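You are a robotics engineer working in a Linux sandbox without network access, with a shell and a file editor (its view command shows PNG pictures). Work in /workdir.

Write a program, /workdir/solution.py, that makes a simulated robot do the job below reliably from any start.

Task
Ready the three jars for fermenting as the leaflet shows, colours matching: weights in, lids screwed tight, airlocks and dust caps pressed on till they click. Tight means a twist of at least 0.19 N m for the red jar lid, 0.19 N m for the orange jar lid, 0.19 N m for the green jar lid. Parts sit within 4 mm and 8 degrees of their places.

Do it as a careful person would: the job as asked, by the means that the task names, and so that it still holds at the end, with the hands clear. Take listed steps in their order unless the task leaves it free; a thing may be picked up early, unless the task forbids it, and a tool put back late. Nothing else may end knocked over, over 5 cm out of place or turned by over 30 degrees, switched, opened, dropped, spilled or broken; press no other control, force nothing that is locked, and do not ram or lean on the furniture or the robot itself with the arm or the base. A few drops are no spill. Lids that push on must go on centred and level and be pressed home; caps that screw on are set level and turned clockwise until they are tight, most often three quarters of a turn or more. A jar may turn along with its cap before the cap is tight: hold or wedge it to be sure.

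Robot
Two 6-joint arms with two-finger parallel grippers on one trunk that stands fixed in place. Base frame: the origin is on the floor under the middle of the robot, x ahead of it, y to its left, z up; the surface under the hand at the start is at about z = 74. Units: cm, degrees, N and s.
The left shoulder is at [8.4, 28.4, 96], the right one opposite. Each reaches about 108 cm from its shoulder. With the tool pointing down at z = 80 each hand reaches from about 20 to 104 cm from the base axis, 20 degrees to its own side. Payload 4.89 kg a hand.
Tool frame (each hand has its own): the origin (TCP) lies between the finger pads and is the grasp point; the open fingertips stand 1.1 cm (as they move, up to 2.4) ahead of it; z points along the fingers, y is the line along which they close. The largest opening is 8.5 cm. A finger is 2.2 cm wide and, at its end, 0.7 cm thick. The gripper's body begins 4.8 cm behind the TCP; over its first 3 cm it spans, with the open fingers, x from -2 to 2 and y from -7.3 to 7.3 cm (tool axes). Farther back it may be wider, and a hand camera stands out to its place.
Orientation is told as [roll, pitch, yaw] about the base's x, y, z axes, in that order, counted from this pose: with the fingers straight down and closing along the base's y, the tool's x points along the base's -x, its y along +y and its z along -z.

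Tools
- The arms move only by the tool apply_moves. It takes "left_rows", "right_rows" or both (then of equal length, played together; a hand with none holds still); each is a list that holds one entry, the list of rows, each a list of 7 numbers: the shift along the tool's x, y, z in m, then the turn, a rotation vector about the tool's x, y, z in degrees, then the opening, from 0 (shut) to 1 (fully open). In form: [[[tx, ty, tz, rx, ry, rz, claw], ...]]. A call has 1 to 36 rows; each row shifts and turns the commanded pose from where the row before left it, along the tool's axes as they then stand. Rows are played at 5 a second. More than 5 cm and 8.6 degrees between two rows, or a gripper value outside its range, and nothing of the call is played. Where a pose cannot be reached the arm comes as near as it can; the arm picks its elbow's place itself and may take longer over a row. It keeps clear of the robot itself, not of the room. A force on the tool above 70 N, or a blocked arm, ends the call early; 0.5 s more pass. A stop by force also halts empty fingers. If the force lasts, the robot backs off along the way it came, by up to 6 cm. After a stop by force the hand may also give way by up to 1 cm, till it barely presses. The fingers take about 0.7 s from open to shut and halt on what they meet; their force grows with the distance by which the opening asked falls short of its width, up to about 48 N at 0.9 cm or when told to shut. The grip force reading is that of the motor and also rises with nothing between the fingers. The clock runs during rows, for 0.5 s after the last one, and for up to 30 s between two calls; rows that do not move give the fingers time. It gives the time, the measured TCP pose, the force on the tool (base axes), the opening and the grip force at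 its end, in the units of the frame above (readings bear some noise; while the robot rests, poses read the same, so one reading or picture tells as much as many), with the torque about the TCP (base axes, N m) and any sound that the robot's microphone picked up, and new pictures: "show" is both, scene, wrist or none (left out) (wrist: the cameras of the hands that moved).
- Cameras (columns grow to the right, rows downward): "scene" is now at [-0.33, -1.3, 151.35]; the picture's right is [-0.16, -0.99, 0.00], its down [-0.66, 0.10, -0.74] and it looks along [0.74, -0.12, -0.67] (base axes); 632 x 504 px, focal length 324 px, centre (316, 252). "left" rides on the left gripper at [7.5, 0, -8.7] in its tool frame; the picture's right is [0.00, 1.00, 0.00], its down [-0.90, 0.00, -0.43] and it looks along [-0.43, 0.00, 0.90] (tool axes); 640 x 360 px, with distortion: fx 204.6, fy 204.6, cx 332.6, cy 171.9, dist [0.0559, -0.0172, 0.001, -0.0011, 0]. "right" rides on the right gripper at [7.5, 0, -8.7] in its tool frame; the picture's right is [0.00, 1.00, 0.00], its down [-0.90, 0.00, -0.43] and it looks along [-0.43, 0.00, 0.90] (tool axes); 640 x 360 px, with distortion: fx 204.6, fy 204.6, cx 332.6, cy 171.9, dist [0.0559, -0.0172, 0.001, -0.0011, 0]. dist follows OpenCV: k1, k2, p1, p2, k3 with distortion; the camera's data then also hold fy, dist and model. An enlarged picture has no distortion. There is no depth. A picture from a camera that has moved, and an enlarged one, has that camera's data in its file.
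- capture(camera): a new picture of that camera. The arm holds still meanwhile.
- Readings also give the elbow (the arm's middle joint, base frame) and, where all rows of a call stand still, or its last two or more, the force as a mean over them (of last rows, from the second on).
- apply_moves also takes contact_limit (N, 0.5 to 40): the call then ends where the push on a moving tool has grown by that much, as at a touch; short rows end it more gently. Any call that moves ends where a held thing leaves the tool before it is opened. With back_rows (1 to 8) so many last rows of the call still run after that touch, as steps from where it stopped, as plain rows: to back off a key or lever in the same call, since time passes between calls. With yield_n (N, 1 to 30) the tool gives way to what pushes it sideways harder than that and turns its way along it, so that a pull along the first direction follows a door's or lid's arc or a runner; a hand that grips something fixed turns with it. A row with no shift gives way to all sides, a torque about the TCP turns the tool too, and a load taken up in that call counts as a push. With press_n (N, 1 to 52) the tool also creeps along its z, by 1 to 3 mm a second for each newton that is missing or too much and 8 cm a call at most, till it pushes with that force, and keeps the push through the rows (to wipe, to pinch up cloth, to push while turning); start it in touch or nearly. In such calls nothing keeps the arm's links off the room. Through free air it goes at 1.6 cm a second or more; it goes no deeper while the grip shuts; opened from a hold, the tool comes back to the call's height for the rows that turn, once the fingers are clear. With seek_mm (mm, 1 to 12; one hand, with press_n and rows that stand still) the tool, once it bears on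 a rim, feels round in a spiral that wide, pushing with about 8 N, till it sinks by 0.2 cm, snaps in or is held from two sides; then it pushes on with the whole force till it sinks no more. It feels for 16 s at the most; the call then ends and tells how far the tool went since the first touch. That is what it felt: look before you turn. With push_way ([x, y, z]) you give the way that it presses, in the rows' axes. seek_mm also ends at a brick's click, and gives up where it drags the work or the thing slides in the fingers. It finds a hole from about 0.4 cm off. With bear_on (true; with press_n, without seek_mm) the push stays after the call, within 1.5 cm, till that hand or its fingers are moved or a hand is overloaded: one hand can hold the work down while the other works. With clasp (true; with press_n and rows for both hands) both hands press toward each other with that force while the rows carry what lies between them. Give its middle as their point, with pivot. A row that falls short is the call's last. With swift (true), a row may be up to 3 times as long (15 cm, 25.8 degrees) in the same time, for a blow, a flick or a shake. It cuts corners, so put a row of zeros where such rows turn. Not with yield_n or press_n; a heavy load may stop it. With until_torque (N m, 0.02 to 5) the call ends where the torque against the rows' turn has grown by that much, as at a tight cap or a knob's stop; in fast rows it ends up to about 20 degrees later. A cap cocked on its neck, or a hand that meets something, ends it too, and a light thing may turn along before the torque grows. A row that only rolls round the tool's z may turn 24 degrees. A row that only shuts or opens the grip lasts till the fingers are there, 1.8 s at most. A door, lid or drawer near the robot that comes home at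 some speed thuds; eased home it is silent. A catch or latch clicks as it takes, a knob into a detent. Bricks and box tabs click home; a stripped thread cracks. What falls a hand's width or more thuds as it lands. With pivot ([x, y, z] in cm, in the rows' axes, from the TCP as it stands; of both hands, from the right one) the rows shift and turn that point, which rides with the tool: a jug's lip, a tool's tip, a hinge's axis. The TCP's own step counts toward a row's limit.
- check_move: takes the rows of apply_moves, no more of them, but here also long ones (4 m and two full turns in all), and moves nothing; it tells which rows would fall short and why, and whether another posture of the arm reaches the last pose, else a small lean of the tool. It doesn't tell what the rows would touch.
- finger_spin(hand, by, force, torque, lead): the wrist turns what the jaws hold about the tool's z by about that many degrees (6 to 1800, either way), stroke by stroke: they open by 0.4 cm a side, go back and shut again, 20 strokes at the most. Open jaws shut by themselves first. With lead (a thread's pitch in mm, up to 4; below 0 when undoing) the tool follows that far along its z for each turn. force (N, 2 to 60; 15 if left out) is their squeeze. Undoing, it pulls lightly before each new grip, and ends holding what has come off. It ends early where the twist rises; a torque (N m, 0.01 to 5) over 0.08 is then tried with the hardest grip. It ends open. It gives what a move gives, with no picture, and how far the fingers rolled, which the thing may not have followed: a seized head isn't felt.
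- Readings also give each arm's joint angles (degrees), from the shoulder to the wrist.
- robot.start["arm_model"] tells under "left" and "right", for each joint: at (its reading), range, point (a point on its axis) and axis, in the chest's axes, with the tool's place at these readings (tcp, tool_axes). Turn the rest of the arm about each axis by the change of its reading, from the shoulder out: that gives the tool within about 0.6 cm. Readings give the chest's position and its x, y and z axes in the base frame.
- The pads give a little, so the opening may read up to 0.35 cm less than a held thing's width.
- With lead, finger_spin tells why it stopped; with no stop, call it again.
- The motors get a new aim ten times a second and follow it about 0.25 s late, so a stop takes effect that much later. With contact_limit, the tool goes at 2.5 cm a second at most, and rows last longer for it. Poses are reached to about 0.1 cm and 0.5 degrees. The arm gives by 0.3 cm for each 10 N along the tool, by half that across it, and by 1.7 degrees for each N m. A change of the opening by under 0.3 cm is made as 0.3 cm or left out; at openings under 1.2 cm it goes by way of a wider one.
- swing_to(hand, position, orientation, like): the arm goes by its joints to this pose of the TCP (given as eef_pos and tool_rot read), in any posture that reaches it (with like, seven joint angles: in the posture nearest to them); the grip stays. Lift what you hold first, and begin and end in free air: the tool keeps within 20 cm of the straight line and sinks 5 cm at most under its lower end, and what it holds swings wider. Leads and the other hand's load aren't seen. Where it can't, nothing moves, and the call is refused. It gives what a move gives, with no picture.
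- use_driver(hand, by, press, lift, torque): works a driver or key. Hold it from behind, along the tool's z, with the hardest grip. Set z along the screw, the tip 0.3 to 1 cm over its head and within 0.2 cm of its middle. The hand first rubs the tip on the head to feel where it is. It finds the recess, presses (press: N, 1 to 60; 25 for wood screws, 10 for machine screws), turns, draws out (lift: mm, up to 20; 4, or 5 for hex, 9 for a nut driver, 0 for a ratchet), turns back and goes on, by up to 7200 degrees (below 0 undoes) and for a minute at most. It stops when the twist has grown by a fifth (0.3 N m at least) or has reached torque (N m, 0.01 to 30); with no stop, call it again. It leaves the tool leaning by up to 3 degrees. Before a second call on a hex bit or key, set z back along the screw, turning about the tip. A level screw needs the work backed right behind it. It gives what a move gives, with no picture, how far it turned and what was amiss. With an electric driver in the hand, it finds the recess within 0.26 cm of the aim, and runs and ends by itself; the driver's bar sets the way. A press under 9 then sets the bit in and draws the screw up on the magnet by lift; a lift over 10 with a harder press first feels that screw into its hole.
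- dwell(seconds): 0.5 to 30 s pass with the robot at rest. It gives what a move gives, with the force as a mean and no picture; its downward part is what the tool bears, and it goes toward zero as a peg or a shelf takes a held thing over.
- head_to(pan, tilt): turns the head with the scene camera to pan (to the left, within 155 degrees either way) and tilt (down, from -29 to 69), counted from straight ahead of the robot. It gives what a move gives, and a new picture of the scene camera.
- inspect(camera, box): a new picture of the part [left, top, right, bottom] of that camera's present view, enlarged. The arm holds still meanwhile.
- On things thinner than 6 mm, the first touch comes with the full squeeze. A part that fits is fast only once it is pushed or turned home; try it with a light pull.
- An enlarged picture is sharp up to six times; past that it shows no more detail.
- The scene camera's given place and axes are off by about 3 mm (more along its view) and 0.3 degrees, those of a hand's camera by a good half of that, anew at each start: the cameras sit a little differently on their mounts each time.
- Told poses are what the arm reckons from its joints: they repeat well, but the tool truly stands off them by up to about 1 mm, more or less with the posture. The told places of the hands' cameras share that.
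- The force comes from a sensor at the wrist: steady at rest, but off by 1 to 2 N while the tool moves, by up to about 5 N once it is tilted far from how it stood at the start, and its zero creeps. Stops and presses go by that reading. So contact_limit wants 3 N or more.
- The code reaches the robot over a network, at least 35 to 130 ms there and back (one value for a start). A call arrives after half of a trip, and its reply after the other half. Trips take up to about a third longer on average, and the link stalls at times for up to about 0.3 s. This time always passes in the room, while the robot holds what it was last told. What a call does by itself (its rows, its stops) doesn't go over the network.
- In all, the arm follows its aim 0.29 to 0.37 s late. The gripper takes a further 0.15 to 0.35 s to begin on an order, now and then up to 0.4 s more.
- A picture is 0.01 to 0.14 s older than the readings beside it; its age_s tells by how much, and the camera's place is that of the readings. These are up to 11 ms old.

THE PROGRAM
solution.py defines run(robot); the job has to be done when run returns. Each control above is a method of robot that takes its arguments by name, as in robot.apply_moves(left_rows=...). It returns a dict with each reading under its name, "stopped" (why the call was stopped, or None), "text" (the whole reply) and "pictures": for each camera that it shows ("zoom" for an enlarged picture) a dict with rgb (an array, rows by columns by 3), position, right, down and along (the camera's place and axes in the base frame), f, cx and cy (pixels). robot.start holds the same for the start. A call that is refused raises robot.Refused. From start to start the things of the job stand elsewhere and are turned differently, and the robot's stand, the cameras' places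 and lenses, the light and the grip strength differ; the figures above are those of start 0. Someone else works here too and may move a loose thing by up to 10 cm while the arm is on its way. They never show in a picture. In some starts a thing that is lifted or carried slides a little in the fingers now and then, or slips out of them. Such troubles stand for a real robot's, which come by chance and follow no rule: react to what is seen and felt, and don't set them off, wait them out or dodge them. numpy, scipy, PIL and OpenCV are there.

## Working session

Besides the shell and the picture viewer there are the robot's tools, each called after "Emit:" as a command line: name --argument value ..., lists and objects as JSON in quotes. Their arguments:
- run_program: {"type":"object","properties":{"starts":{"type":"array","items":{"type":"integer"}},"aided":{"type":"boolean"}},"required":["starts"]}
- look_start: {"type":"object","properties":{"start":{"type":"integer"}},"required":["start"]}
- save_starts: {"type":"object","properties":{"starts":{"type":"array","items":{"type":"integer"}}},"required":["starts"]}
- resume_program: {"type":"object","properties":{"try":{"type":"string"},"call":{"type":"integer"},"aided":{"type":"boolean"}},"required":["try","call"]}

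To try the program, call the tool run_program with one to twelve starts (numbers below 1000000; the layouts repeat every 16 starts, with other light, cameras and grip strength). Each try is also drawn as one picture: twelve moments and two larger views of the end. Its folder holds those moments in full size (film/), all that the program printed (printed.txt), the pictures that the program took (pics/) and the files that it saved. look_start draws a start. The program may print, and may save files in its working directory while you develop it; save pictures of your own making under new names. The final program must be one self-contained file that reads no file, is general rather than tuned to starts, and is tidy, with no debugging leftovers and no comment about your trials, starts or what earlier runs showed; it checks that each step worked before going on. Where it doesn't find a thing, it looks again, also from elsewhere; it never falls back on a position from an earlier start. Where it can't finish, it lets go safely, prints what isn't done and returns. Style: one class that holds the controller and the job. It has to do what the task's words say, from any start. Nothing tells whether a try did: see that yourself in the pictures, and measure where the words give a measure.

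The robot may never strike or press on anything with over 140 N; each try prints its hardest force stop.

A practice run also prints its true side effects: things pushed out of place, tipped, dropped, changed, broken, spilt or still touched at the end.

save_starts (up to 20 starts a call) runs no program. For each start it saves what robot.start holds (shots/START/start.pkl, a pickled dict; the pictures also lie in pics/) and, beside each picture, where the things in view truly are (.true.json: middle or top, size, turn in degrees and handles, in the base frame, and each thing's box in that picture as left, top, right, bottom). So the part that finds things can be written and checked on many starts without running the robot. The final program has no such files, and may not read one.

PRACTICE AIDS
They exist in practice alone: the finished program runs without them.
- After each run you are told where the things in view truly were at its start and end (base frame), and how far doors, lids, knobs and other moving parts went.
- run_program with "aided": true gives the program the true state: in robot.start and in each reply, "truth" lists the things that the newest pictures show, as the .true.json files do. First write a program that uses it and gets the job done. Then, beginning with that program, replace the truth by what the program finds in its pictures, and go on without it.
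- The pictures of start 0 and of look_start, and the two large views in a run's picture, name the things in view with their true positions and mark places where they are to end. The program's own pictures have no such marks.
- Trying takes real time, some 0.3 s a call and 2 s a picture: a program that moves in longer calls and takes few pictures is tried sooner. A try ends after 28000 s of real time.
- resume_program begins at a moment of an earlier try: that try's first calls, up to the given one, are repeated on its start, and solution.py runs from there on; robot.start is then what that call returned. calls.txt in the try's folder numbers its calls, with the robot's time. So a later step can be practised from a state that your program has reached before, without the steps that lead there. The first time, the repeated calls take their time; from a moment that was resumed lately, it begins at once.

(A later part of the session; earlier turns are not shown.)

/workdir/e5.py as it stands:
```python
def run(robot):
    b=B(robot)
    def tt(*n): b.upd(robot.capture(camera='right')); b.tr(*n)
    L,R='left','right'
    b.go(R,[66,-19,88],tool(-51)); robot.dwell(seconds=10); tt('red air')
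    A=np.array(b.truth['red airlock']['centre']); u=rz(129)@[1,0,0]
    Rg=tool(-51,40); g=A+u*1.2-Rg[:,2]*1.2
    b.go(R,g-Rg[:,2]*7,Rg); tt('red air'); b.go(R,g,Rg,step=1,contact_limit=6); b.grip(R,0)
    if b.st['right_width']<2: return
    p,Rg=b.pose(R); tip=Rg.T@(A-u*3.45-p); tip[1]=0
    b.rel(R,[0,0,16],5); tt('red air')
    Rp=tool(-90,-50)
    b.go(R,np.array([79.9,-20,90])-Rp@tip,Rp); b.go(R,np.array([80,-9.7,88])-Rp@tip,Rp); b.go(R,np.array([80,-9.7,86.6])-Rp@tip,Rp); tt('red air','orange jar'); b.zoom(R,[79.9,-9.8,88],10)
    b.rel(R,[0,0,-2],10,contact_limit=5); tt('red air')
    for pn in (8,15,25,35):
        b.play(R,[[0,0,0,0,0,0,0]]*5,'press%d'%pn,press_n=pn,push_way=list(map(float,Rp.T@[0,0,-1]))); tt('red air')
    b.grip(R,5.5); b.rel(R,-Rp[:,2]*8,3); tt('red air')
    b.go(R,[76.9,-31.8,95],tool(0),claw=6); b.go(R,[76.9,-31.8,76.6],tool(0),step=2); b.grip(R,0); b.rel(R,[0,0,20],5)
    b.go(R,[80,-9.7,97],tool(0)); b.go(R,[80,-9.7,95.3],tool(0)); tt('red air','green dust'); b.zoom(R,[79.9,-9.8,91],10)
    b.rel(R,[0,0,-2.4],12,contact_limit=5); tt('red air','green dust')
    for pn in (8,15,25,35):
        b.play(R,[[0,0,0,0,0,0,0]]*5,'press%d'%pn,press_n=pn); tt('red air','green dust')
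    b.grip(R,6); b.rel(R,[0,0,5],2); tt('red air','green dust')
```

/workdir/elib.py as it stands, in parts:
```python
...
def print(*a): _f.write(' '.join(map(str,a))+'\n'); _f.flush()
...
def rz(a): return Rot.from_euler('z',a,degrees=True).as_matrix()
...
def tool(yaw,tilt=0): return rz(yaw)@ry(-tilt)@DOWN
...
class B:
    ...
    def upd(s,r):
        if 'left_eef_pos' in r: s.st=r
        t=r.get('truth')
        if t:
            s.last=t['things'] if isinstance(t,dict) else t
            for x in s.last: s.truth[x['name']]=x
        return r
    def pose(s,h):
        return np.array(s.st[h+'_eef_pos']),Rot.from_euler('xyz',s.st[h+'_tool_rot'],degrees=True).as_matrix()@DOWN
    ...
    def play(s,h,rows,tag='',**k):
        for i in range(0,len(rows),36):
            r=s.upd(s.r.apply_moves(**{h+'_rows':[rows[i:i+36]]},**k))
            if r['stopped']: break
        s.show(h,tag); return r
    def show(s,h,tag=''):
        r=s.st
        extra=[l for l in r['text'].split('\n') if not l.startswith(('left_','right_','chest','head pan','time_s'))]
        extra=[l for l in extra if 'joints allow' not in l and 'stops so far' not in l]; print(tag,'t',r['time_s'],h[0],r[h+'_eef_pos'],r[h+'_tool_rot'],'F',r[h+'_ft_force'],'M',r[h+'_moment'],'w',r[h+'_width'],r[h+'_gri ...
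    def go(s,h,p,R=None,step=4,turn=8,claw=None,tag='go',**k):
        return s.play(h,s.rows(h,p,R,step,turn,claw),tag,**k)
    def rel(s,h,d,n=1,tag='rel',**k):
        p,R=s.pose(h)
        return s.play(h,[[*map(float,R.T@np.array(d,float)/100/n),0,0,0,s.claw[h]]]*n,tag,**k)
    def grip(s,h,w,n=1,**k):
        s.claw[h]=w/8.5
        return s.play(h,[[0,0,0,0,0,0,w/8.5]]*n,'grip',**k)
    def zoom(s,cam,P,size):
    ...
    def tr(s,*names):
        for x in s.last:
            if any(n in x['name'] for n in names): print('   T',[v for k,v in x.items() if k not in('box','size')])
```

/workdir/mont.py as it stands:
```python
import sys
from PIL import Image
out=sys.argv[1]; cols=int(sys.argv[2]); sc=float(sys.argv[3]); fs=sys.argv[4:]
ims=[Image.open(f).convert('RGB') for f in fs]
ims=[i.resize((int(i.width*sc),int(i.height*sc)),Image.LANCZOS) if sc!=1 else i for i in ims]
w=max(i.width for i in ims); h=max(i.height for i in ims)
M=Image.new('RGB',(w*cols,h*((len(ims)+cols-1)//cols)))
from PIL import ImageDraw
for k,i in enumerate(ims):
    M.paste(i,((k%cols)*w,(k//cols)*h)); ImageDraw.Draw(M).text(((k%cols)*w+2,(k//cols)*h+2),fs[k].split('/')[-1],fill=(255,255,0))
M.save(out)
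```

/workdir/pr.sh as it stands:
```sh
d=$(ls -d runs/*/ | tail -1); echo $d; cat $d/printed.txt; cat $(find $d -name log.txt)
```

View /workdir/v/a.png

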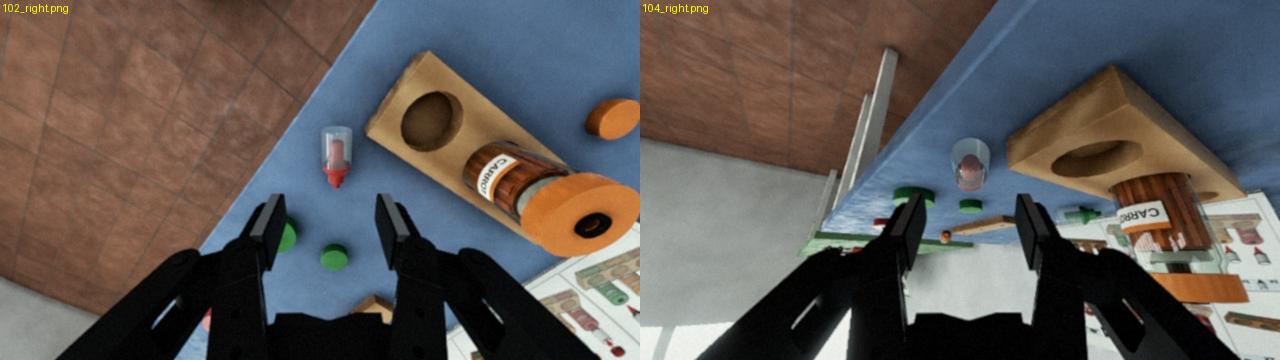

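```bash
cd /workdir; python3 - <<'E'
s=open('e5.py').read()
s=s.replace("""    Rg=tool(-51,40);""","""    A=A-u*.5; b.go(R,A+[0,0,7],tool(-51),claw=4.5); b.go(R,A+[0,0,1.2],tool(-51),step=1,contact_limit=5); b.grip(R,0); b.rel(R,[0,0,5],2)
    b.go(R,[75,-42,82],tool(0)); b.go(R,[75,-42,76.5],tool(0),step=.5,contact_limit=4); b.grip(R,5.5); b.rel(R,[0,0,6],2); tt('red air'); robot.dwell(seconds=3); tt('red air')
    A=np.array(b.truth['red airlock']['centre']); u=np.array([-1,0,0])
    Rg=tool(0,40);""")
open('e5.py','w').write(s)
E
cat elib.py e5.py > solution.py
```

```text
(no output)
```

Emit:
resume_program --try "006_start0" --call 78 --aided true

```text
start 0: the program ran to its end; ended at 251 s after 59 calls; force stops 0; side effects: none; picture: runs/008_start0/film.png
truly, at the start (base frame, cm): jar holder middle [80.0, -9.7, 75.4], turned 6.0 degrees; radish jar middle [105.0, 14.6, 79.2], turned -58.0 degrees; pickling weight middle [70.2, 7.5, 75.1], turned -159.0 degrees; carrot jar middle [83.2, 24.8, 79.2], turned -118.0 degrees; pickling weight middle [91.8, 12.2, 75.1], turned -121.0 degrees; bean jar middle [68.3, 18.0, 79.2], turned 80.0 degrees; pickling weight middle [69.8, 31.4, 75.1], turned -76.0 degrees; red jar lid middle [71.0, -54.6, 74.9], turned 180.0 degrees; red airlock middle [74.7, -23.5, 75.6], turned 126.0 degrees; red dust cap middle [101.2, 6.1, 74.7], turned -79.0 degrees; orange jar lid middle [74.5, -42.5, 74.9], turned -17.0 degrees; orange airlock middle [89.3, -59.1, 75.6], turned -64.0 degrees; orange dust cap middle [86.6, 1.4, 74.7], turned 50.0 degrees; green jar lid middle [67.6, -33.1, 74.9], turned 126.0 degrees; green airlock middle [93.0, -22.0, 75.6], turned -109.0 degrees; green dust cap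 middle [76.9, -31.8, 74.7], turned -9.0 degrees
truly, at the end (base frame, cm): jar holder middle [80.0, -9.7, 75.4], turned 6.0 degrees; radish jar middle [105.0, 14.6, 79.2], turned -58.0 degrees; pickling weight middle [80.3, -9.7, 83.5], turned -104.0 degrees; carrot jar middle [80.1, -9.7, 80.0], turned -62.0 degrees; pickling weight middle [91.8, 12.2, 75.1], turned -121.0 degrees; bean jar middle [68.3, 18.0, 79.2], turned 80.0 degrees; pickling weight middle [69.8, 31.4, 75.1], turned -76.0 degrees; red jar lid middle [71.0, -54.6, 74.9], turned 180.0 degrees; red airlock middle [80.1, -9.7, 88.5], turned 109.0 degrees; red dust cap middle [101.2, 6.1, 74.7], turned -79.0 degrees; orange jar lid middle [80.1, -9.7, 85.0], turned -15.0 degrees; orange airlock middle [89.3, -59.1, 75.6], turned -64.0 degrees; orange dust cap middle [86.6, 1.4, 74.7], turned 50.0 degrees; green jar lid middle [67.6, -33.1, 74.9], turned 126.0 degrees; green airlock middle [93.0, -22.0, 75.6], turned -109.0 degrees; green dust cap middle [80.1, -9.7, 91.6], turned -7.0 degrees
```

```bash
cd /workdir; sh pr.sh | cut -c1-190 | sed 's/ M \[[^]]*\]//' | grep -v '^go.*| $' | head -70;  d=$(ls -d runs/*/ | tail -1); python3 mont.py v/a.png 2 1 $(ls $d/pics/*zoom.png | tail -2) $(ls $d/pics/*right.png | tail -14 | sed -n '1p;14p')
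```

```text
runs/008_start0/
   T ['red airlock', [67.2, -19.5, 75.6], -141.0, 90, [73.9, 77.3]]
grip t 180.8 r [67.47, -19.92, 76.81] [-0.2, 0.2, -51.0] F [-0.1, -0.8, -0.3] w 3.16 47.6 | 
rel t 182.0 r [67.47, -19.9, 81.8] [-0.2, 0.2, -51.0] F [-0.4, -0.7, -1.1] w 3.16 47.4 | 
go t 187.6 r [75.01, -42.02, 76.78] [-0.3, -0.2, -0.1] F [-0.2, -0.5, 0.0] w 3.16 47.2 | stopped in row 12 (right hand): the force on the tool changed by as much as was
grip t 188.9 r [75.01, -42.02, 76.78] [-0.3, -0.2, -0.1] F [-0.3, -0.6, -0.4] w 5.52 0.1 | 
rel t 190.1 r [74.98, -42.01, 82.77] [0.2, 0.0, -0.1] F [-0.2, -0.3, -0.9] w 5.52 0.0 | 
   T ['red airlock', [74.6, -41.6, 75.6], -90.0, 90, [73.6, 77.6]]
   T ['red airlock', [74.6, -41.6, 75.6], -90.0, 90, [73.6, 77.6]]
   T ['red airlock', [74.6, -41.6, 75.6], -90.0, 90, [73.6, 77.6]]
grip t 201.2 r [72.66, -41.56, 76.58] [0.3, -40.2, -0.4] F [-1.3, 0.1, 1.7] w 3.2 47.7 | 
rel t 202.9 r [72.7, -41.6, 92.52] [0.3, -40.1, -0.4] F [-0.5, -0.2, 1.4] w 3.2 48.2 | 
   T ['red airlock', [74.6, -41.6, 91.6], -90.0, 90, [89.6, 93.6]]
   T ['red airlock', [80.0, -9.7, 90.1], 108.0, 0, [86.7, 93.6]]
   T ['orange jar lid', [80.0, -9.7, 85.0], -16.0, 0, [84.0, 85.9]]
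rel t 212.3 r [80.0, -10.74, 90.34] [0.1, 50.0, -89.8] F [-1.3, -1.7, 1.4] w 3.2 47.8 | stopped in row 10 (right hand): the force on the tool changed by as much as was 
   T ['red airlock', [80.0, -9.8, 88.5], 108.0, 0, [85.0, 91.9]]
press8 t 214.2 r [80.02, -10.73, 90.34] [0.1, 50.0, -89.8] F [-2.7, -2.7, 9.1] w 3.2 47.6 | 
   T ['red airlock', [80.0, -9.7, 88.5], 108.0, 0, [85.0, 91.9]]
press15 t 216.1 r [80.03, -10.77, 90.33] [0.2, 50.3, -89.7] F [-3.2, -1.6, 15.0] w 3.2 47.6 | 
   T ['red airlock', [80.0, -9.8, 88.5], 108.0, 1, [85.0, 91.9]]
press25 t 218.0 r [80.05, -10.77, 90.33] [0.3, 50.4, -89.7] F [-5.0, -2.8, 25.4] w 3.2 47.5 | 
   T ['red airlock', [80.0, -9.8, 88.5], 108.0, 1, [85.0, 91.9]]
press35 t 219.9 r [80.05, -10.78, 90.32] [0.6, 50.6, -89.4] F [-4.3, -3.0, 35.0] w 3.2 47.5 | 
   T ['red airlock', [80.0, -9.8, 88.5], 108.0, 1, [85.0, 91.9]]
grip t 222.4 r [80.11, -10.79, 90.31] [0.4, 50.7, -89.6] F [-1.4, -1.3, 1.0] w 5.52 0.1 | 
rel t 223.8 r [79.99, -16.75, 93.82] [-0.4, 49.9, -90.3] F [-0.9, -1.0, 0.6] w 5.52 0.1 | 
   T ['red airlock', [80.1, -9.7, 88.5], 108.0, 0, [85.0, 91.9]]
grip t 231.6 r [76.96, -31.83, 76.66] [0.3, -0.3, 0.0] F [-1.0, -0.4, 0.2] w 3.88 47.7 | 
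rel t 233.4 r [76.98, -31.73, 96.62] [0.3, -0.3, 0.0] F [-0.9, -0.6, -0.7] w 3.88 47.5 | 
   T ['red airlock', [80.1, -9.7, 88.5], 108.0, 0, [85.0, 91.9]]
   T ['green dust cap', [79.9, -9.7, 93.3], -9.0, 1, [92.6, 94.0]]
rel t 239.6 r [80.04, -9.75, 93.61] [-0.1, 0.0, 0.0] F [-0.2, -0.8, 1.0] w 3.88 47.8 | stopped in row 12 (right hand): the force on the tool changed by as much as was as
   T ['red airlock', [80.1, -9.7, 88.5], 108.0, 1, [85.0, 92.0]]
   T ['green dust cap', [80.0, -9.7, 91.7], -9.0, 0, [90.9, 92.4]]
press8 t 241.5 r [80.06, -9.7, 93.58] [0.0, -0.4, 0.0] F [0.0, -1.1, 7.8] w 3.88 47.1 | 
   T ['red airlock', [80.1, -9.7, 88.5], 108.0, 0, [85.0, 91.9]]
   T ['green dust cap', [80.0, -9.7, 91.6], -9.0, 0, [90.9, 92.3]]
press15 t 243.4 r [80.06, -9.73, 93.58] [0.2, -0.4, 0.0] F [-0.2, -0.6, 14.3] w 3.88 47.5 | 
   T ['red airlock', [80.1, -9.7, 88.5], 108.0, 0, [85.0, 91.9]]
   T ['green dust cap', [80.0, -9.7, 91.6], -8.0, 0, [90.9, 92.3]]
press25 t 245.3 r [80.1, -9.71, 93.57] [0.1, -0.6, 0.0] F [-2.2, -2.2, 24.8] w 3.88 47.5 | 
   T ['red airlock', [80.1, -9.7, 88.5], 108.0, 0, [85.0, 91.9]]
   T ['green dust cap', [80.1, -9.7, 91.6], -8.0, 0, [90.9, 92.3]]
press35 t 247.2 r [80.2, -9.74, 93.04] [0.1, -0.8, -0.1] F [-2.1, -1.3, 28.6] w 3.88 48.2 | 
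   T ['red airlock', [80.1, -9.7, 88.5], 109.0, 0, [85.0, 91.9]]
   T ['green dust cap', [80.1, -9.7, 91.6], -8.0, 0, [90.9, 92.3]]
grip t 249.5 r [80.25, -9.74, 93.07] [0.1, -0.7, -0.1] F [-0.3, -0.8, -0.2] w 6.04 0.2 | 
rel t 250.7 r [80.09, -9.72, 96.36] [0.2, -0.3, -0.1] F [-0.4, -0.6, -0.4] w 6.04 0.0 | 
   T ['red airlock', [80.1, -9.7, 88.5], 109.0, 0, [85.0, 91.9]]
   T ['green dust cap', [80.1, -9.7, 91.6], -7.0, 0, [90.9, 92.3]]
```

View /workdir/v/a.png

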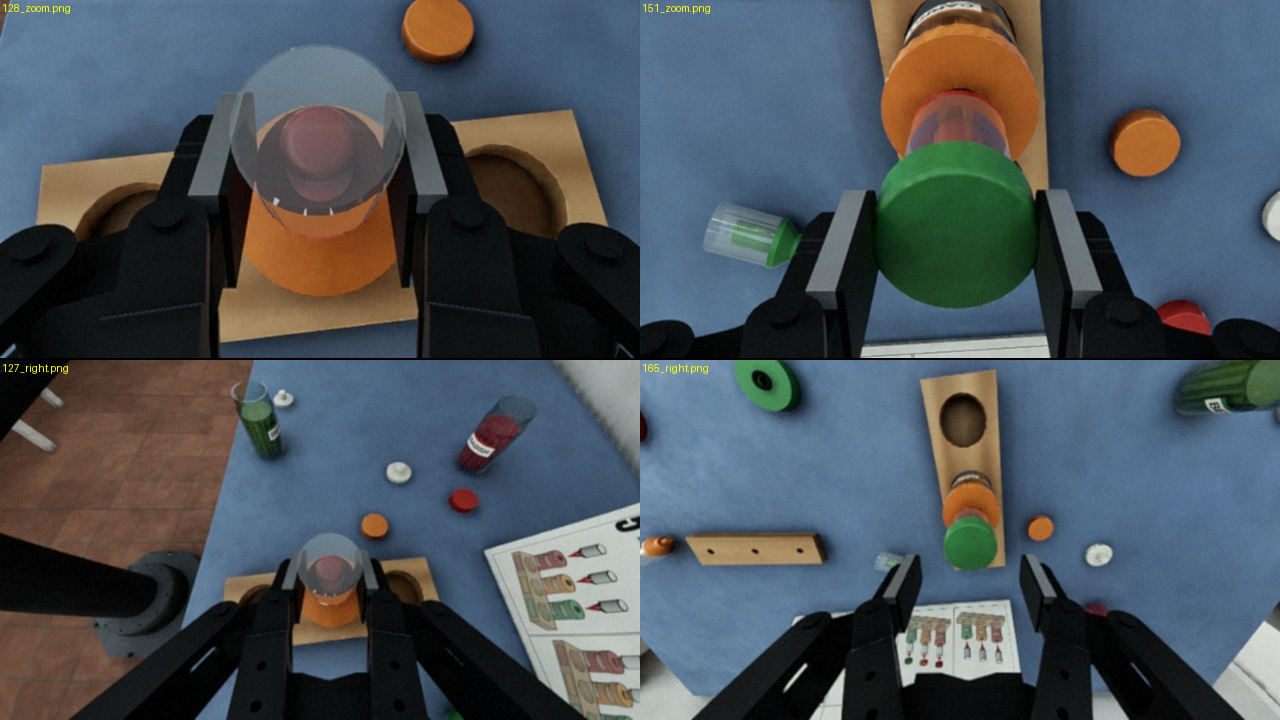

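```bash
cd /workdir
sed -i "s/' \/ '.join(extra)\[:150\]/' \/ '.join(l[:110] for l in extra)/" elib.py
cat > e6.py <<'E'
def run(robot):
    b=B(robot)
    def tt(*n): b.upd(robot.capture(camera='right')); b.tr(*n)
    L,R='left','right'
    A=np.array([89.3,-59.1,75.6])
    b.go(R,[80,-45,92],tool(60),claw=5); b.go(R,A+[0,0,7],tool(116)); tt('orange air'); b.go(R,A+[0,0,1.2],tool(116),step=1,contact_limit=5); b.grip(R,0); b.rel(R,[0,0,5],2)
    b.go(R,[75,-42,82],tool(0)); b.go(R,[75,-42,76.5],tool(0),step=.5,contact_limit=4); b.grip(R,5.5); b.rel(R,[0,0,6],2); tt('orange air')
    A=np.array(b.truth['orange airlock']['centre']); u=np.array([-1,0,0])
    Rg=tool(0,40); g=A+u*1.2-Rg[:,2]*1.3
    b.go(R,g-Rg[:,2]*7,Rg); b.go(R,g,Rg,step=1,contact_limit=6); b.grip(R,0)
    if b.st['right_width']<2: return
    p,Rg=b.pose(R); tip=Rg.T@(A-u*3.45-p); tip[1]=0
    b.rel(R,[0,0,16],5)
    Rp=tool(-90,-50)
    b.go(R,np.array([79.9,-20,90])-Rp@tip,Rp); b.go(R,np.array([80,-9.7,88])-Rp@tip,Rp); b.go(R,np.array([80,-9.7,86.6])-Rp@tip,Rp); tt('orange')
    for i in range(7): b.rel(R,[0,0,-.2],2)
    tt('orange air')
    for pn in (5,10,15,20,25,35,45):
        b.play(R,[[0,0,0,0,0,0,0]]*5,'press%d'%pn,press_n=pn,push_way=list(map(float,Rp.T@[0,0,-1])))
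    tt('orange air')
    for i in range(3): b.rel(R,[0,0,.1],2)
    tt('orange','carrot'); b.rel(R,[0,0,-.3],3)
    b.grip(R,5.5); b.rel(R,-Rp[:,2]*8,3); tt('orange air')
    Rc=tool(20,15); C=np.array([86.6,1.4,74.8])-Rc[:,2]*1.9
    b.go(R,[76,-10,98],Rc,claw=6);b.go(R,C+[0,0,20],Rc); b.go(R,C,Rc,step=2); b.grip(R,0); b.rel(R,[0,0,20],5)
    C=C+[80.05-86.6,-9.7-1.4,18.4]
    b.go(R,C+[0,0,2],Rc); b.go(R,C,Rc); tt('orange')
    for i in range(7): b.rel(R,[0,0,-.2],2)
    tt('orange')
    for pn in (5,10,15,20,25,35):
        b.play(R,[[0,0,0,0,0,0,0]]*5,'press%d'%pn,press_n=pn,push_way=list(map(float,Rc.T@[0,0,-1])))
    b.grip(R,6); b.rel(R,[0,0,5],2); tt('orange')
    b.go(R,[70,-25,98],tool(6),claw=3.2); P=np.array([80,-9.7,0])+rz(6)@[-8.4,-3.55,0]
    b.go(R,P+[0,0,98],tool(6)); b.go(R,P+[0,0,81],tool(6)); b.go(R,P+[0,0,77.7],tool(6),step=1,contact_limit=5); b.grip(R,0)
    b.rel(R,[3,0,0],8);b.rel(R,[4,0,0],8); b.grip(R,3.2); b.rel(R,[0,0,10],4); tt('holder')
E
cat elib.py e6.py > solution.py
```

```text
(no output)
```

Emit:
resume_program --try "005_start0" --call 69 --aided true

```text
start 0: the program ran to its end; ended at 275 s after 78 calls; force stops 0; side effects: none; picture: runs/009_start0/film.png
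truly, at the start (base frame, cm): jar holder middle [80.0, -9.7, 75.4], turned 6.0 degrees; radish jar middle [105.0, 14.6, 79.2], turned -58.0 degrees; pickling weight middle [70.2, 7.5, 75.1], turned -159.0 degrees; carrot jar middle [83.2, 24.8, 79.2], turned -118.0 degrees; pickling weight middle [91.8, 12.2, 75.1], turned -121.0 degrees; bean jar middle [68.3, 18.0, 79.2], turned 80.0 degrees; pickling weight middle [69.8, 31.4, 75.1], turned -76.0 degrees; red jar lid middle [71.0, -54.6, 74.9], turned 180.0 degrees; red airlock middle [74.7, -23.5, 75.6], turned 126.0 degrees; red dust cap middle [101.2, 6.1, 74.7], turned -79.0 degrees; orange jar lid middle [74.5, -42.5, 74.9], turned -17.0 degrees; orange airlock middle [89.3, -59.1, 75.6], turned -64.0 degrees; orange dust cap middle [86.6, 1.4, 74.7], turned 50.0 degrees; green jar lid middle [67.6, -33.1, 74.9], turned 126.0 degrees; green airlock middle [93.0, -22.0, 75.6], turned -109.0 degrees; green dust cap middle [76.9, -31.8, 74.7], turned -9.0 degrees
truly, at the end (base frame, cm): jar holder middle [80.0, -9.4, 75.4], turned 6.0 degrees; radish jar middle [105.0, 14.6, 79.2], turned -58.0 degrees; pickling weight middle [82.6, -8.4, 83.7], turned -101.0 degrees; carrot jar middle [81.3, -8.9, 80.6], turned -61.0 degrees; pickling weight middle [91.8, 12.2, 75.1], turned -121.0 degrees; bean jar middle [68.3, 18.0, 79.2], turned 80.0 degrees; pickling weight middle [69.8, 31.4, 75.1], turned -76.0 degrees; red airlock middle [74.7, -23.5, 75.6], turned 126.0 degrees; red dust cap middle [101.2, 6.1, 74.7], turned -79.0 degrees; orange jar lid middle [82.9, -8.3, 85.2], turned -15.0 degrees; orange airlock middle [70.5, -11.6, 77.2], turned 90.0 degrees; orange dust cap middle [92.2, -9.2, 77.5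], turned 109.0 degrees; green jar lid middle [67.6, -33.1, 74.9], turned 126.0 degrees; green airlock middle [93.0, -22.0, 75.6], turned -109.0 degrees; green dust cap middle [76.9, -31.8, 74.7], turned -9.0 degrees; fermenting set leaflet middle [113.5, -22.5, 87.3], turned -85.0 degrees
```

```bash
cd /workdir; sh pr.sh | sed -E 's/ M \[[^]]*\]//; s/\] \[[^]]*\] F/] F/' | grep -v '^go.*| $' | head -80
```

```text
runs/009_start0/
   T ['orange airlock', [84.9, -57.1, 75.6], 36.0, 90, [73.3, 77.9]]
grip t 165.9 r [89.25, -59.08, 76.81] F [-0.5, -0.1, -0.4] w 0.0 38.2 | 
rel t 167.1 r [89.27, -59.09, 81.82] F [-0.1, -0.5, -0.5] w 0.0 38.4 | 
grip t 175.6 r [75.06, -41.92, 76.5] F [-0.4, -0.7, -0.1] w 5.52 0.1 | 
rel t 176.8 r [75.03, -41.91, 82.46] F [-0.2, 0.0, -0.8] w 5.52 0.1 | 
   T ['orange airlock', [82.0, -54.1, 75.6], 41.0, 90, [73.5, 77.7]]
grip t 184.5 r [80.03, -54.06, 76.58] F [-1.0, -0.5, 0.6] w 3.16 46.8 | 
rel t 186.3 r [79.93, -54.07, 92.53] F [-1.0, -0.3, 0.7] w 3.16 46.6 | 
   T ['orange jar lid', [80.0, -9.7, 85.0], -16.0, 0, [84.0, 85.9]]
   T ['orange airlock', [79.9, -9.6, 89.6], 69.0, 162, [85.7, 93.5]]
   T ['orange dust cap', [86.6, 1.4, 74.7], 50.0, 0, [74.0, 75.4]]
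rel t 193.7 r [80.04, -10.68, 92.35] F [-2.4, -1.4, 10.5] w 3.16 46.7 | 
rel t 194.9 r [80.05, -10.69, 92.35] F [-3.4, -1.1, 14.5] w 3.16 46.5 | 
rel t 196.1 r [80.06, -10.71, 92.35] F [-3.9, -1.0, 18.5] w 3.16 47.0 | 
rel t 197.2 r [80.08, -10.68, 92.35] F [-4.5, -1.0, 22.3] w 3.16 47.0 | 
rel t 198.4 r [80.07, -10.69, 92.34] F [-4.5, -1.0, 26.4] w 3.16 46.9 | 
rel t 199.6 r [80.07, -10.7, 92.34] F [-4.4, -0.8, 30.6] w 3.16 46.7 | 
rel t 200.8 r [80.05, -10.71, 92.33] F [-3.7, -0.6, 34.3] w 3.16 46.2 | 
   T ['orange airlock', [80.0, -9.7, 89.6], 69.0, 163, [85.7, 93.5]]
press5 t 202.6 r [80.06, -10.7, 92.37] F [-0.4, 0.0, 4.9] w 3.16 46.8 | 
press10 t 204.4 r [80.07, -10.69, 92.36] F [-1.6, -0.8, 10.2] w 3.16 46.6 | 
press15 t 206.2 r [80.04, -10.68, 92.35] F [-1.1, -1.3, 14.4] w 3.16 46.8 | 
press20 t 208.0 r [80.05, -10.69, 92.35] F [-1.7, -1.2, 20.0] w 3.16 46.8 | 
press25 t 209.7 r [80.06, -10.71, 92.34] F [-2.7, -1.4, 26.1] w 3.16 46.7 | 
press35 t 211.5 r [80.07, -10.72, 92.33] F [-3.9, -0.9, 34.2] w 3.16 47.0 | 
press45 t 213.3 r [80.1, -10.78, 92.32] F [-5.5, -0.6, 46.1] w 3.16 46.4 | 
   T ['orange airlock', [80.0, -9.7, 89.6], 69.0, 163, [85.7, 93.5]]
rel t 214.6 r [80.13, -10.79, 92.32] F [-4.2, 0.0, 44.6] w 3.16 46.7 | 
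rel t 215.7 r [80.13, -10.78, 92.32] F [-4.0, -0.2, 43.0] w 3.16 46.6 | 
rel t 216.9 r [80.14, -10.78, 92.32] F [-3.9, 0.3, 41.2] w 3.16 46.7 | 
   T ['carrot jar', [80.2, -9.7, 80.0], -62.0, 0, [74.8, 85.3]]
   T ['orange jar lid', [80.2, -9.7, 85.0], -16.0, 0, [84.0, 85.9]]
   T ['orange airlock', [80.1, -9.7, 89.6], 69.0, 163, [85.7, 93.5]]
   T ['orange dust cap', [86.6, 1.4, 74.7], 50.0, 0, [74.0, 75.4]]
rel t 218.4 r [80.14, -10.79, 92.32] F [-4.8, 0.0, 44.9] w 3.16 46.4 | 
grip t 220.9 r [80.16, -10.81, 92.35] F [-1.4, -1.4, 0.6] w 5.48 0.4 | 
rel t 222.3 r [80.14, -16.77, 95.38] F [-0.9, -0.9, 0.4] w 5.48 0.0 | 
   T ['orange airlock', [78.3, -10.0, 89.3], 88.0, 171, [85.6, 93.0]]
grip t 232.5 r [86.21, 1.23, 76.68] F [-1.0, -1.0, 0.5] w 3.88 47.3 | 
rel t 234.3 r [86.3, 1.2, 96.59] F [-0.7, -0.9, 0.0] w 3.88 47.5 | 
   T ['orange jar lid', [80.2, -9.7, 85.0], -15.0, 0, [84.0, 85.9]]
   T ['orange airlock', [78.2, -9.9, 89.3], 88.0, 171, [85.6, 92.9]]
   T ['orange dust cap', [80.0, -9.7, 93.1], 50.0, 0, [92.4, 93.8]]
rel t 238.1 r [79.66, -9.86, 94.85] F [-0.6, -0.9, 0.2] w 3.88 47.9 | 
rel t 239.3 r [79.68, -9.86, 94.63] F [-0.7, -0.7, 0.7] w 3.88 47.9 | 
rel t 240.5 r [79.69, -9.86, 94.56] F [0.0, -1.1, 3.2] w 3.88 47.7 | 
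rel t 241.7 r [79.66, -9.87, 94.53] F [0.0, -1.4, 5.6] w 3.88 47.7 | 
rel t 242.8 r [79.56, -9.86, 94.31] F [0.1, -1.0, 5.9] w 3.84 47.5 | 
rel t 244.0 r [79.62, -9.83, 94.19] F [0.5, -0.8, 7.3] w 3.84 47.6 | 
rel t 245.2 r [79.66, -9.78, 94.05] F [0.5, -0.5, 8.5] w 3.84 47.5 | 
   T ['orange jar lid', [80.0, -9.7, 85.0], -15.0, 1, [84.0, 86.0]]
   T ['orange airlock', [78.0, -9.9, 89.3], 88.0, 170, [85.6, 92.9]]
   T ['orange dust cap', [80.0, -9.6, 92.1], 49.0, 16, [90.7, 93.5]]
press5 t 247.1 r [79.62, -9.79, 94.04] F [0.1, -0.8, 5.7] w 3.84 48.0 | 
press10 t 248.8 r [79.6, -9.78, 93.9] F [0.2, -0.8, 8.9] w 3.84 47.9 | 
press15 t 250.6 r [79.63, -9.8, 93.44] F [-0.6, 0.2, 10.4] w 3.84 47.5 | 
press20 t 252.4 r [79.6, -9.77, 92.56] F [-0.5, 0.6, 12.1] w 3.84 47.6 | 
press25 t 254.2 r [79.62, -9.85, 90.8] F [-1.0, -0.7, -0.3] w 3.84 47.8 | heard: thud
press35 t 255.9 r [79.73, -9.8, 89.33] F [-1.2, -2.0, 25.5] w 3.84 48.1 | 
grip t 258.2 r [79.76, -9.81, 89.32] F [-0.6, -0.9, 0.4] w 6.0 0.1 | 
rel t 259.3 r [79.6, -9.78, 92.8] F [-0.7, -0.9, -0.3] w 6.0 0.2 | 
   T ['orange jar lid', [80.1, -9.7, 85.0], -15.0, 0, [84.0, 85.9]]
   T ['orange airlock', [70.5, -11.6, 77.2], 115.0, 104, [74.4, 79.9]]
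   T ['orange dust cap', [92.2, -9.3, 77.5], 109.0, 180, [76.8, 78.2]]
go t 265.6 r [72.15, -14.11, 81.15] F [-0.6, -1.9, 2.5] w 3.2 0.0 | stopped in row 2 (right hand): the force on the tool changed by as much as was asked; the commanded pose now l
grip t 267.2 r [72.07, -14.07, 81.12] F [-0.4, -0.6, -0.5] w 0.0 37.1 | 
rel t 269.6 r [75.0, -14.06, 81.11] F [-0.6, -0.7, -0.6] w 0.0 37.1 | 
rel t 272.0 r [79.05, -14.04, 81.21] F [-2.0, -1.7, 1.6] w 0.0 36.8 | 
grip t 273.5 r [79.04, -14.08, 81.12] F [-0.5, -3.2, 0.9] w 3.16 0.1 | 
rel t 275.1 r [79.05, -14.03, 91.14] F [-0.5, -0.7, -0.8] w 3.2 0.1 | 
   T ['jar holder', [80.0, -9.4, 75.4], 6.0, 0, [74.0, 76.8]]
```

```bash
cd /workdir; cat > e7.py <<'E'
def run(robot):
    b=B(robot)
    def tt(*n): b.upd(robot.capture(camera='right')); b.tr(*n)
    L,R='left','right'
    P=np.array([87.8,-12.9,0])+rz(102)@[0,3.55,0]
    b.go(R,P+[0,0,90],tool(102),claw=3.2); b.go(R,P+[0,0,81],tool(102)); tt('holder'); b.go(R,P+[0,0,77.7],tool(102),step=1,contact_limit=5); b.grip(R,0)
    b.rel(R,[0,0,1],4); tt('holder')
    b.go(R,np.array([84,-7,78.7])+rz(67)@[0,3.55,0],tool(67),step=1,turn=3); b.rel(R,[0,0,-1.2],6,contact_limit=4); b.grip(R,3.2); b.rel(R,[0,0,10],4); tt('holder')
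    A=np.array([91.9,-58.2,75.6]); u=rz(145)@[1,0,0]
    Rg=tool(-35,40); g=A+u*1.2-Rg[:,2]*1.3
    b.go(R,g+[0,0,12],Rg,claw=5); b.go(R,g-Rg[:,2]*5,Rg); tt('orange air')
    if np.linalg.norm(A-b.truth['orange airlock']['centre'])>.3: return
    b.go(R,g,Rg,step=1,contact_limit=6); b.grip(R,0)
    if b.st['right_width']<2: return
    p,Rg=b.pose(R); tip=Rg.T@(A-u*3.45-p); tip[1]=0
    b.rel(R,[0,0,12],5)
    Rp=tool(-90,-50); H=np.array([70.2,-35.2,76.4])
    b.go(R,H+[0,0,8]-Rp@tip,Rp); b.go(R,H+[0,0,2]-Rp@tip,Rp); b.go(R,H-Rp@tip,Rp); tt('orange')
    for i in range(8): b.rel(R,[0,0,-.2],2)
    tt('orange air')
    for pn in (5,10,15,20,25,35):
        b.play(R,[[0,0,0,0,0,0,0]]*5,'press%d'%pn,press_n=pn,push_way=list(map(float,Rp.T@[0,0,-1])))
    tt('orange air')
    b.grip(R,5.5); b.rel(R,-Rp[:,2]*8,3); tt('orange air')
    Rc=tool(90); C=np.array([66.9,-27.1,76.6])
    b.go(R,[68,-40,90],Rp,claw=5.5);b.go(R,C+[0,0,14],tool(0)); b.go(R,C+[0,0,14],Rc); b.go(R,C,Rc,step=2,contact_limit=5); b.grip(R,0); b.rel(R,[0,0,12],5)
    C=np.array([70.2,-35.2,84.9])
    b.go(R,C+[0,0,2],Rc); b.go(R,C,Rc); tt('orange')
    for i in range(8): b.rel(R,[0,0,-.2],2)
    tt('orange')
    for pn in (5,10,15,20,25):
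        b.play(R,[[0,0,0,0,0,0,0]]*5,'press%d'%pn,press_n=pn)
    b.grip(R,6); b.rel(R,[0,0,8],2); tt('orange')
E
cat elib.py e7.py > solution.py; grep -l '"tilt": 0, "foot_top_z": \[74\.[5-9]' shots/*/pics/*.true.json; grep -oh '{"name": "[a-z]* airlock[^}]*"tilt": 0[^}]*}' shots/*/pics/*scene.true.json
```

```text
shots/11/pics/000_left.true.json
shots/11/pics/000_right.true.json
shots/11/pics/000_scene.true.json
{"name": "orange airlock", "centre": [92.3, -32.2, 78.1], "size": [3.2, 3.2, 6.9], "yaw": -85.0, "tilt": 0, "foot_top_z": [74.7, 81.6]}
```

Emit:
run_program --starts '[4]' --aided true

```text
start 4: the program ran to its end; ended at 101 s after 67 calls; force stops 0; side effects: none; picture: runs/010_start4/film.png
truly, at the start (base frame, cm): jar holder middle [87.8, -12.9, 75.4], turned 102.0 degrees; radish jar middle [87.0, 10.5, 79.2], turned 140.0 degrees; pickling weight middle [70.2, -11.0, 75.1], turned -144.0 degrees; carrot jar middle [93.6, 33.5, 79.2], turned 8.0 degrees; pickling weight middle [68.1, 2.1, 75.1], turned 22.0 degrees; bean jar middle [77.8, 30.1, 79.2], turned 74.0 degrees; pickling weight middle [69.1, 20.9, 75.1], turned -96.0 degrees; red jar lid middle [71.4, -48.3, 74.9], turned 122.0 degrees; red airlock middle [99.3, -41.7, 75.6], turned -133.0 degrees; red dust cap middle [70.4, -17.9, 74.7], turned 167.0 degrees; orange jar lid middle [70.2, -35.2, 74.9], turned -35.0 degrees; orange airlock middle [91.9, -58.2, 75.6], turned 145.0 degrees; orange dust cap middle [66.9, -27.1, 74.7], turned -88.0 degrees; green jar lid middle [82.5, -54.1, 74.9], turned 102.0 degrees; green airlock middle [96.6, -49.6, 75.6], turned -14.0 degrees; green dust cap middle [81.3, -35.0, 74.7], turned 2.0 degrees
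truly, at the end (base frame, cm): jar holder middle [84.0, -6.9, 75.4], turned 67.0 degrees; radish jar middle [87.0, 10.5, 79.2], turned 140.0 degrees; pickling weight middle [70.2, -11.0, 75.1], turned -144.0 degrees; carrot jar middle [93.6, 33.5, 79.2], turned 8.0 degrees; pickling weight middle [68.1, 2.1, 75.1], turned 22.0 degrees; bean jar middle [77.8, 30.1, 79.2], turned 74.0 degrees; pickling weight middle [69.1, 20.9, 75.1], turned -96.0 degrees; red jar lid middle [71.4, -48.3, 74.9], turned 122.0 degrees; red airlock middle [99.3, -41.7, 75.6], turned -133.0 degrees; red dust cap middle [70.4, -17.9, 74.7], turned 167.0 degrees; orange jar lid middle [70.3, -35.2, 74.9], turned -34.0 degrees; orange airlock middle [70.3, -35.2, 78.5], turned -89.0 degrees; orange dust cap middle [70.3, -35.2, 81.6], turned -89.0 degrees; green jar lid middle [82.5, -54.1, 74.9], turned 102.0 degrees; green airlock middle [96.6, -49.6, 75.6], turned -14.0 degrees; green dust cap middle [81.3, -35.0, 74.7], turned 2.0 degrees
```

```bash
cd /workdir; sh pr.sh | sed -E 's/ M \[[^]]*\]//; s/\] \[[^]]*\] F/] F/' | grep -v '^go.*| $' | head -80
```

```text
runs/010_start4/
   T ['jar holder', [87.8, -12.9, 75.4], 102.0, 0, [74.0, 76.8]]
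grip t 8.3 r [84.29, -13.63, 77.7] F [0.3, 0.2, -0.1] w 1.27 51.6 | 
rel t 9.8 r [84.36, -13.56, 78.74] F [0.9, 1.0, -2.8] w 1.27 52.2 | 
   T ['jar holder', [87.8, -12.8, 76.4], 102.0, 0, [75.0, 77.8]]
rel t 15.5 r [80.63, -5.65, 77.71] F [0.5, 0.4, -2.7] w 1.27 51.6 | stopped in row 6 (right hand): the force on the tool changed by as much as was asked; the commanded pose now l
grip t 16.8 r [80.64, -5.64, 77.73] F [0.3, 0.5, -0.2] w 3.25 0.0 | 
rel t 18.2 r [80.63, -5.68, 87.69] F [0.8, 0.9, -0.3] w 3.25 0.0 | 
   T ['jar holder', [84.0, -6.9, 75.4], 67.0, 0, [74.0, 76.8]]
   T ['orange airlock', [91.9, -58.2, 75.6], 145.0, 90, [74.0, 77.2]]
grip t 29.8 r [90.25, -57.03, 76.54] F [0.8, 0.6, 0.5] w 3.2 50.8 | 
rel t 31.5 r [90.21, -57.14, 88.61] F [1.4, 0.9, -0.4] w 3.2 50.6 | 
   T ['orange jar lid', [70.2, -35.2, 74.9], -35.0, 0, [74.0, 75.9]]
   T ['orange airlock', [70.1, -35.3, 79.8], -90.0, 0, [76.3, 83.2]]
   T ['orange dust cap', [66.9, -27.1, 74.7], -88.0, 0, [74.0, 75.4]]
rel t 38.8 r [70.16, -36.22, 81.61] F [2.1, 2.2, -4.2] w 3.2 51.0 | 
rel t 39.9 r [70.15, -36.19, 81.41] F [2.0, 2.1, -4.0] w 3.2 50.9 | 
rel t 40.9 r [70.14, -36.2, 81.21] F [1.8, 2.3, -3.7] w 3.2 50.7 | 
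rel t 42.0 r [70.13, -36.21, 81.03] F [2.0, 2.4, -3.9] w 3.2 50.5 | 
rel t 43.1 r [70.15, -36.21, 80.82] F [1.9, 2.2, -4.0] w 3.2 51.1 | 
rel t 44.2 r [70.13, -36.3, 80.65] F [1.7, 1.8, -3.4] w 3.2 51.2 | 
rel t 45.3 r [70.15, -36.31, 80.63] F [1.5, 2.1, 1.4] w 3.2 50.7 | 
rel t 46.4 r [70.16, -36.32, 80.62] F [0.0, 2.8, 6.9] w 3.2 51.1 | 
   T ['orange airlock', [70.2, -35.3, 78.6], -90.0, 1, [75.1, 82.0]]
press5 t 48.1 r [70.17, -36.31, 80.63] F [0.1, 3.1, 4.8] w 3.2 50.6 | 
press10 t 49.8 r [70.18, -36.32, 80.62] F [-0.5, 3.1, 10.0] w 3.2 50.9 | 
press15 t 51.5 r [70.18, -36.34, 80.61] F [-1.6, 3.7, 13.0] w 3.2 51.5 | 
press20 t 53.2 r [70.17, -36.32, 80.52] F [-3.6, 5.2, 19.9] w 3.2 51.0 | heard: snap
press25 t 54.9 r [70.17, -36.33, 80.52] F [-4.2, 5.2, 25.1] w 3.2 51.1 | 
press35 t 56.6 r [70.18, -36.34, 80.51] F [-5.6, 5.6, 33.0] w 3.2 50.5 | 
   T ['orange airlock', [70.2, -35.3, 78.5], -90.0, 1, [75.0, 81.9]]
grip t 59.1 r [70.27, -36.36, 80.55] F [2.3, 2.4, -3.9] w 5.53 0.0 | 
rel t 60.4 r [70.15, -42.4, 84.44] F [1.6, 2.4, -4.0] w 5.53 0.1 | 
   T ['orange airlock', [70.3, -35.4, 78.5], -89.0, 0, [75.0, 81.9]]
grip t 76.4 r [66.96, -27.18, 76.62] F [0.6, 0.6, -0.5] w 3.88 50.7 | 
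rel t 78.1 r [66.92, -27.16, 88.62] F [0.3, 0.5, -0.7] w 3.88 50.7 | 
   T ['orange jar lid', [70.3, -35.4, 74.9], -35.0, 0, [74.0, 75.9]]
   T ['orange airlock', [70.3, -35.4, 78.5], -89.0, 0, [75.0, 81.9]]
   T ['orange dust cap', [70.2, -35.1, 82.9], -88.0, 0, [82.2, 83.6]]
rel t 81.5 r [70.2, -35.15, 84.69] F [0.1, 0.9, -0.4] w 3.88 50.2 | 
rel t 82.6 r [70.21, -35.15, 84.57] F [-0.1, 0.5, 1.8] w 3.88 50.5 | 
rel t 83.6 r [70.22, -35.15, 84.57] F [-0.4, 0.7, 4.4] w 3.88 50.8 | 
rel t 84.7 r [70.25, -35.13, 84.48] F [-0.3, 1.2, 7.0] w 3.88 50.3 | 
rel t 85.8 r [70.29, -35.17, 84.2] F [-2.4, 1.5, 10.4] w 3.88 51.1 | 
rel t 86.9 r [70.28, -35.14, 83.86] F [-0.4, 0.0, 4.6] w 3.88 51.2 | 
rel t 88.0 r [70.26, -35.19, 83.75] F [-0.1, -0.4, 6.3] w 3.88 50.6 | 
rel t 89.1 r [70.25, -35.23, 83.72] F [1.0, -0.6, 8.0] w 3.88 50.5 | 
   T ['orange jar lid', [70.3, -35.3, 75.0], -34.0, 0, [74.0, 75.9]]
   T ['orange airlock', [70.3, -35.3, 78.5], -89.0, 0, [75.0, 81.9]]
   T ['orange dust cap', [70.3, -35.2, 81.9], -89.0, 10, [80.8, 82.9]]
press5 t 90.9 r [70.27, -35.19, 83.76] F [0.3, -0.3, 4.8] w 3.88 50.6 | 
press10 t 92.6 r [70.27, -35.2, 83.67] F [0.5, -0.8, 8.2] w 3.88 50.7 | 
press15 t 94.2 r [70.29, -35.24, 83.62] F [-0.3, -0.3, 13.7] w 3.88 51.0 | 
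press20 t 95.9 r [70.3, -35.27, 83.48] F [-1.8, -2.4, 19.9] w 3.88 50.7 | heard: snap
press25 t 97.6 r [70.3, -35.27, 83.47] F [-3.1, -1.9, 26.0] w 3.88 50.4 | 
grip t 99.9 r [70.34, -35.27, 83.47] F [0.3, 1.1, -0.8] w 6.05 0.1 | 
rel t 101.0 r [70.29, -35.18, 90.29] F [0.7, 0.7, -1.5] w 6.05 0.1 | 
   T ['orange jar lid', [70.3, -35.2, 74.9], -34.0, 0, [74.0, 75.9]]
   T ['orange airlock', [70.3, -35.2, 78.5], -89.0, 0, [75.0, 81.9]]
   T ['orange dust cap', [70.3, -35.2, 81.6], -89.0, 0, [80.9, 82.3]]
```

```bash
cd /workdir
cat > e8.py <<'E'
def run(robot):
    b=B(robot)
    L,R='left','right'
    b.go(L,[48,54,108],tool(0)); b.go(R,[48,-58,108],tool(0))
    r=robot.head_to(pan=-5,tilt=40); b.sc=r['pictures']['scene']; print(r['text'])
    for y in (36,6,-26,-58): b.zoom('scene',[82,y,76],40)
    for h,y in ((L,18),(R,-30)):
        b.go(h,[72,y,100],tool(0,10))
        b.zoom(h,[82,y,75],36)
        robot.inspect(camera=h,box=[190,140,476,301])
        b.grip(h,4); robot.inspect(camera=h,box=[243,170,423,271])
    b.go(R,[80,-14,92],tool(0,10)); b.zoom(R,[87,-14,76],18)
E
cat elib.py e8.py > solution.py
```

```text
(no output)
```

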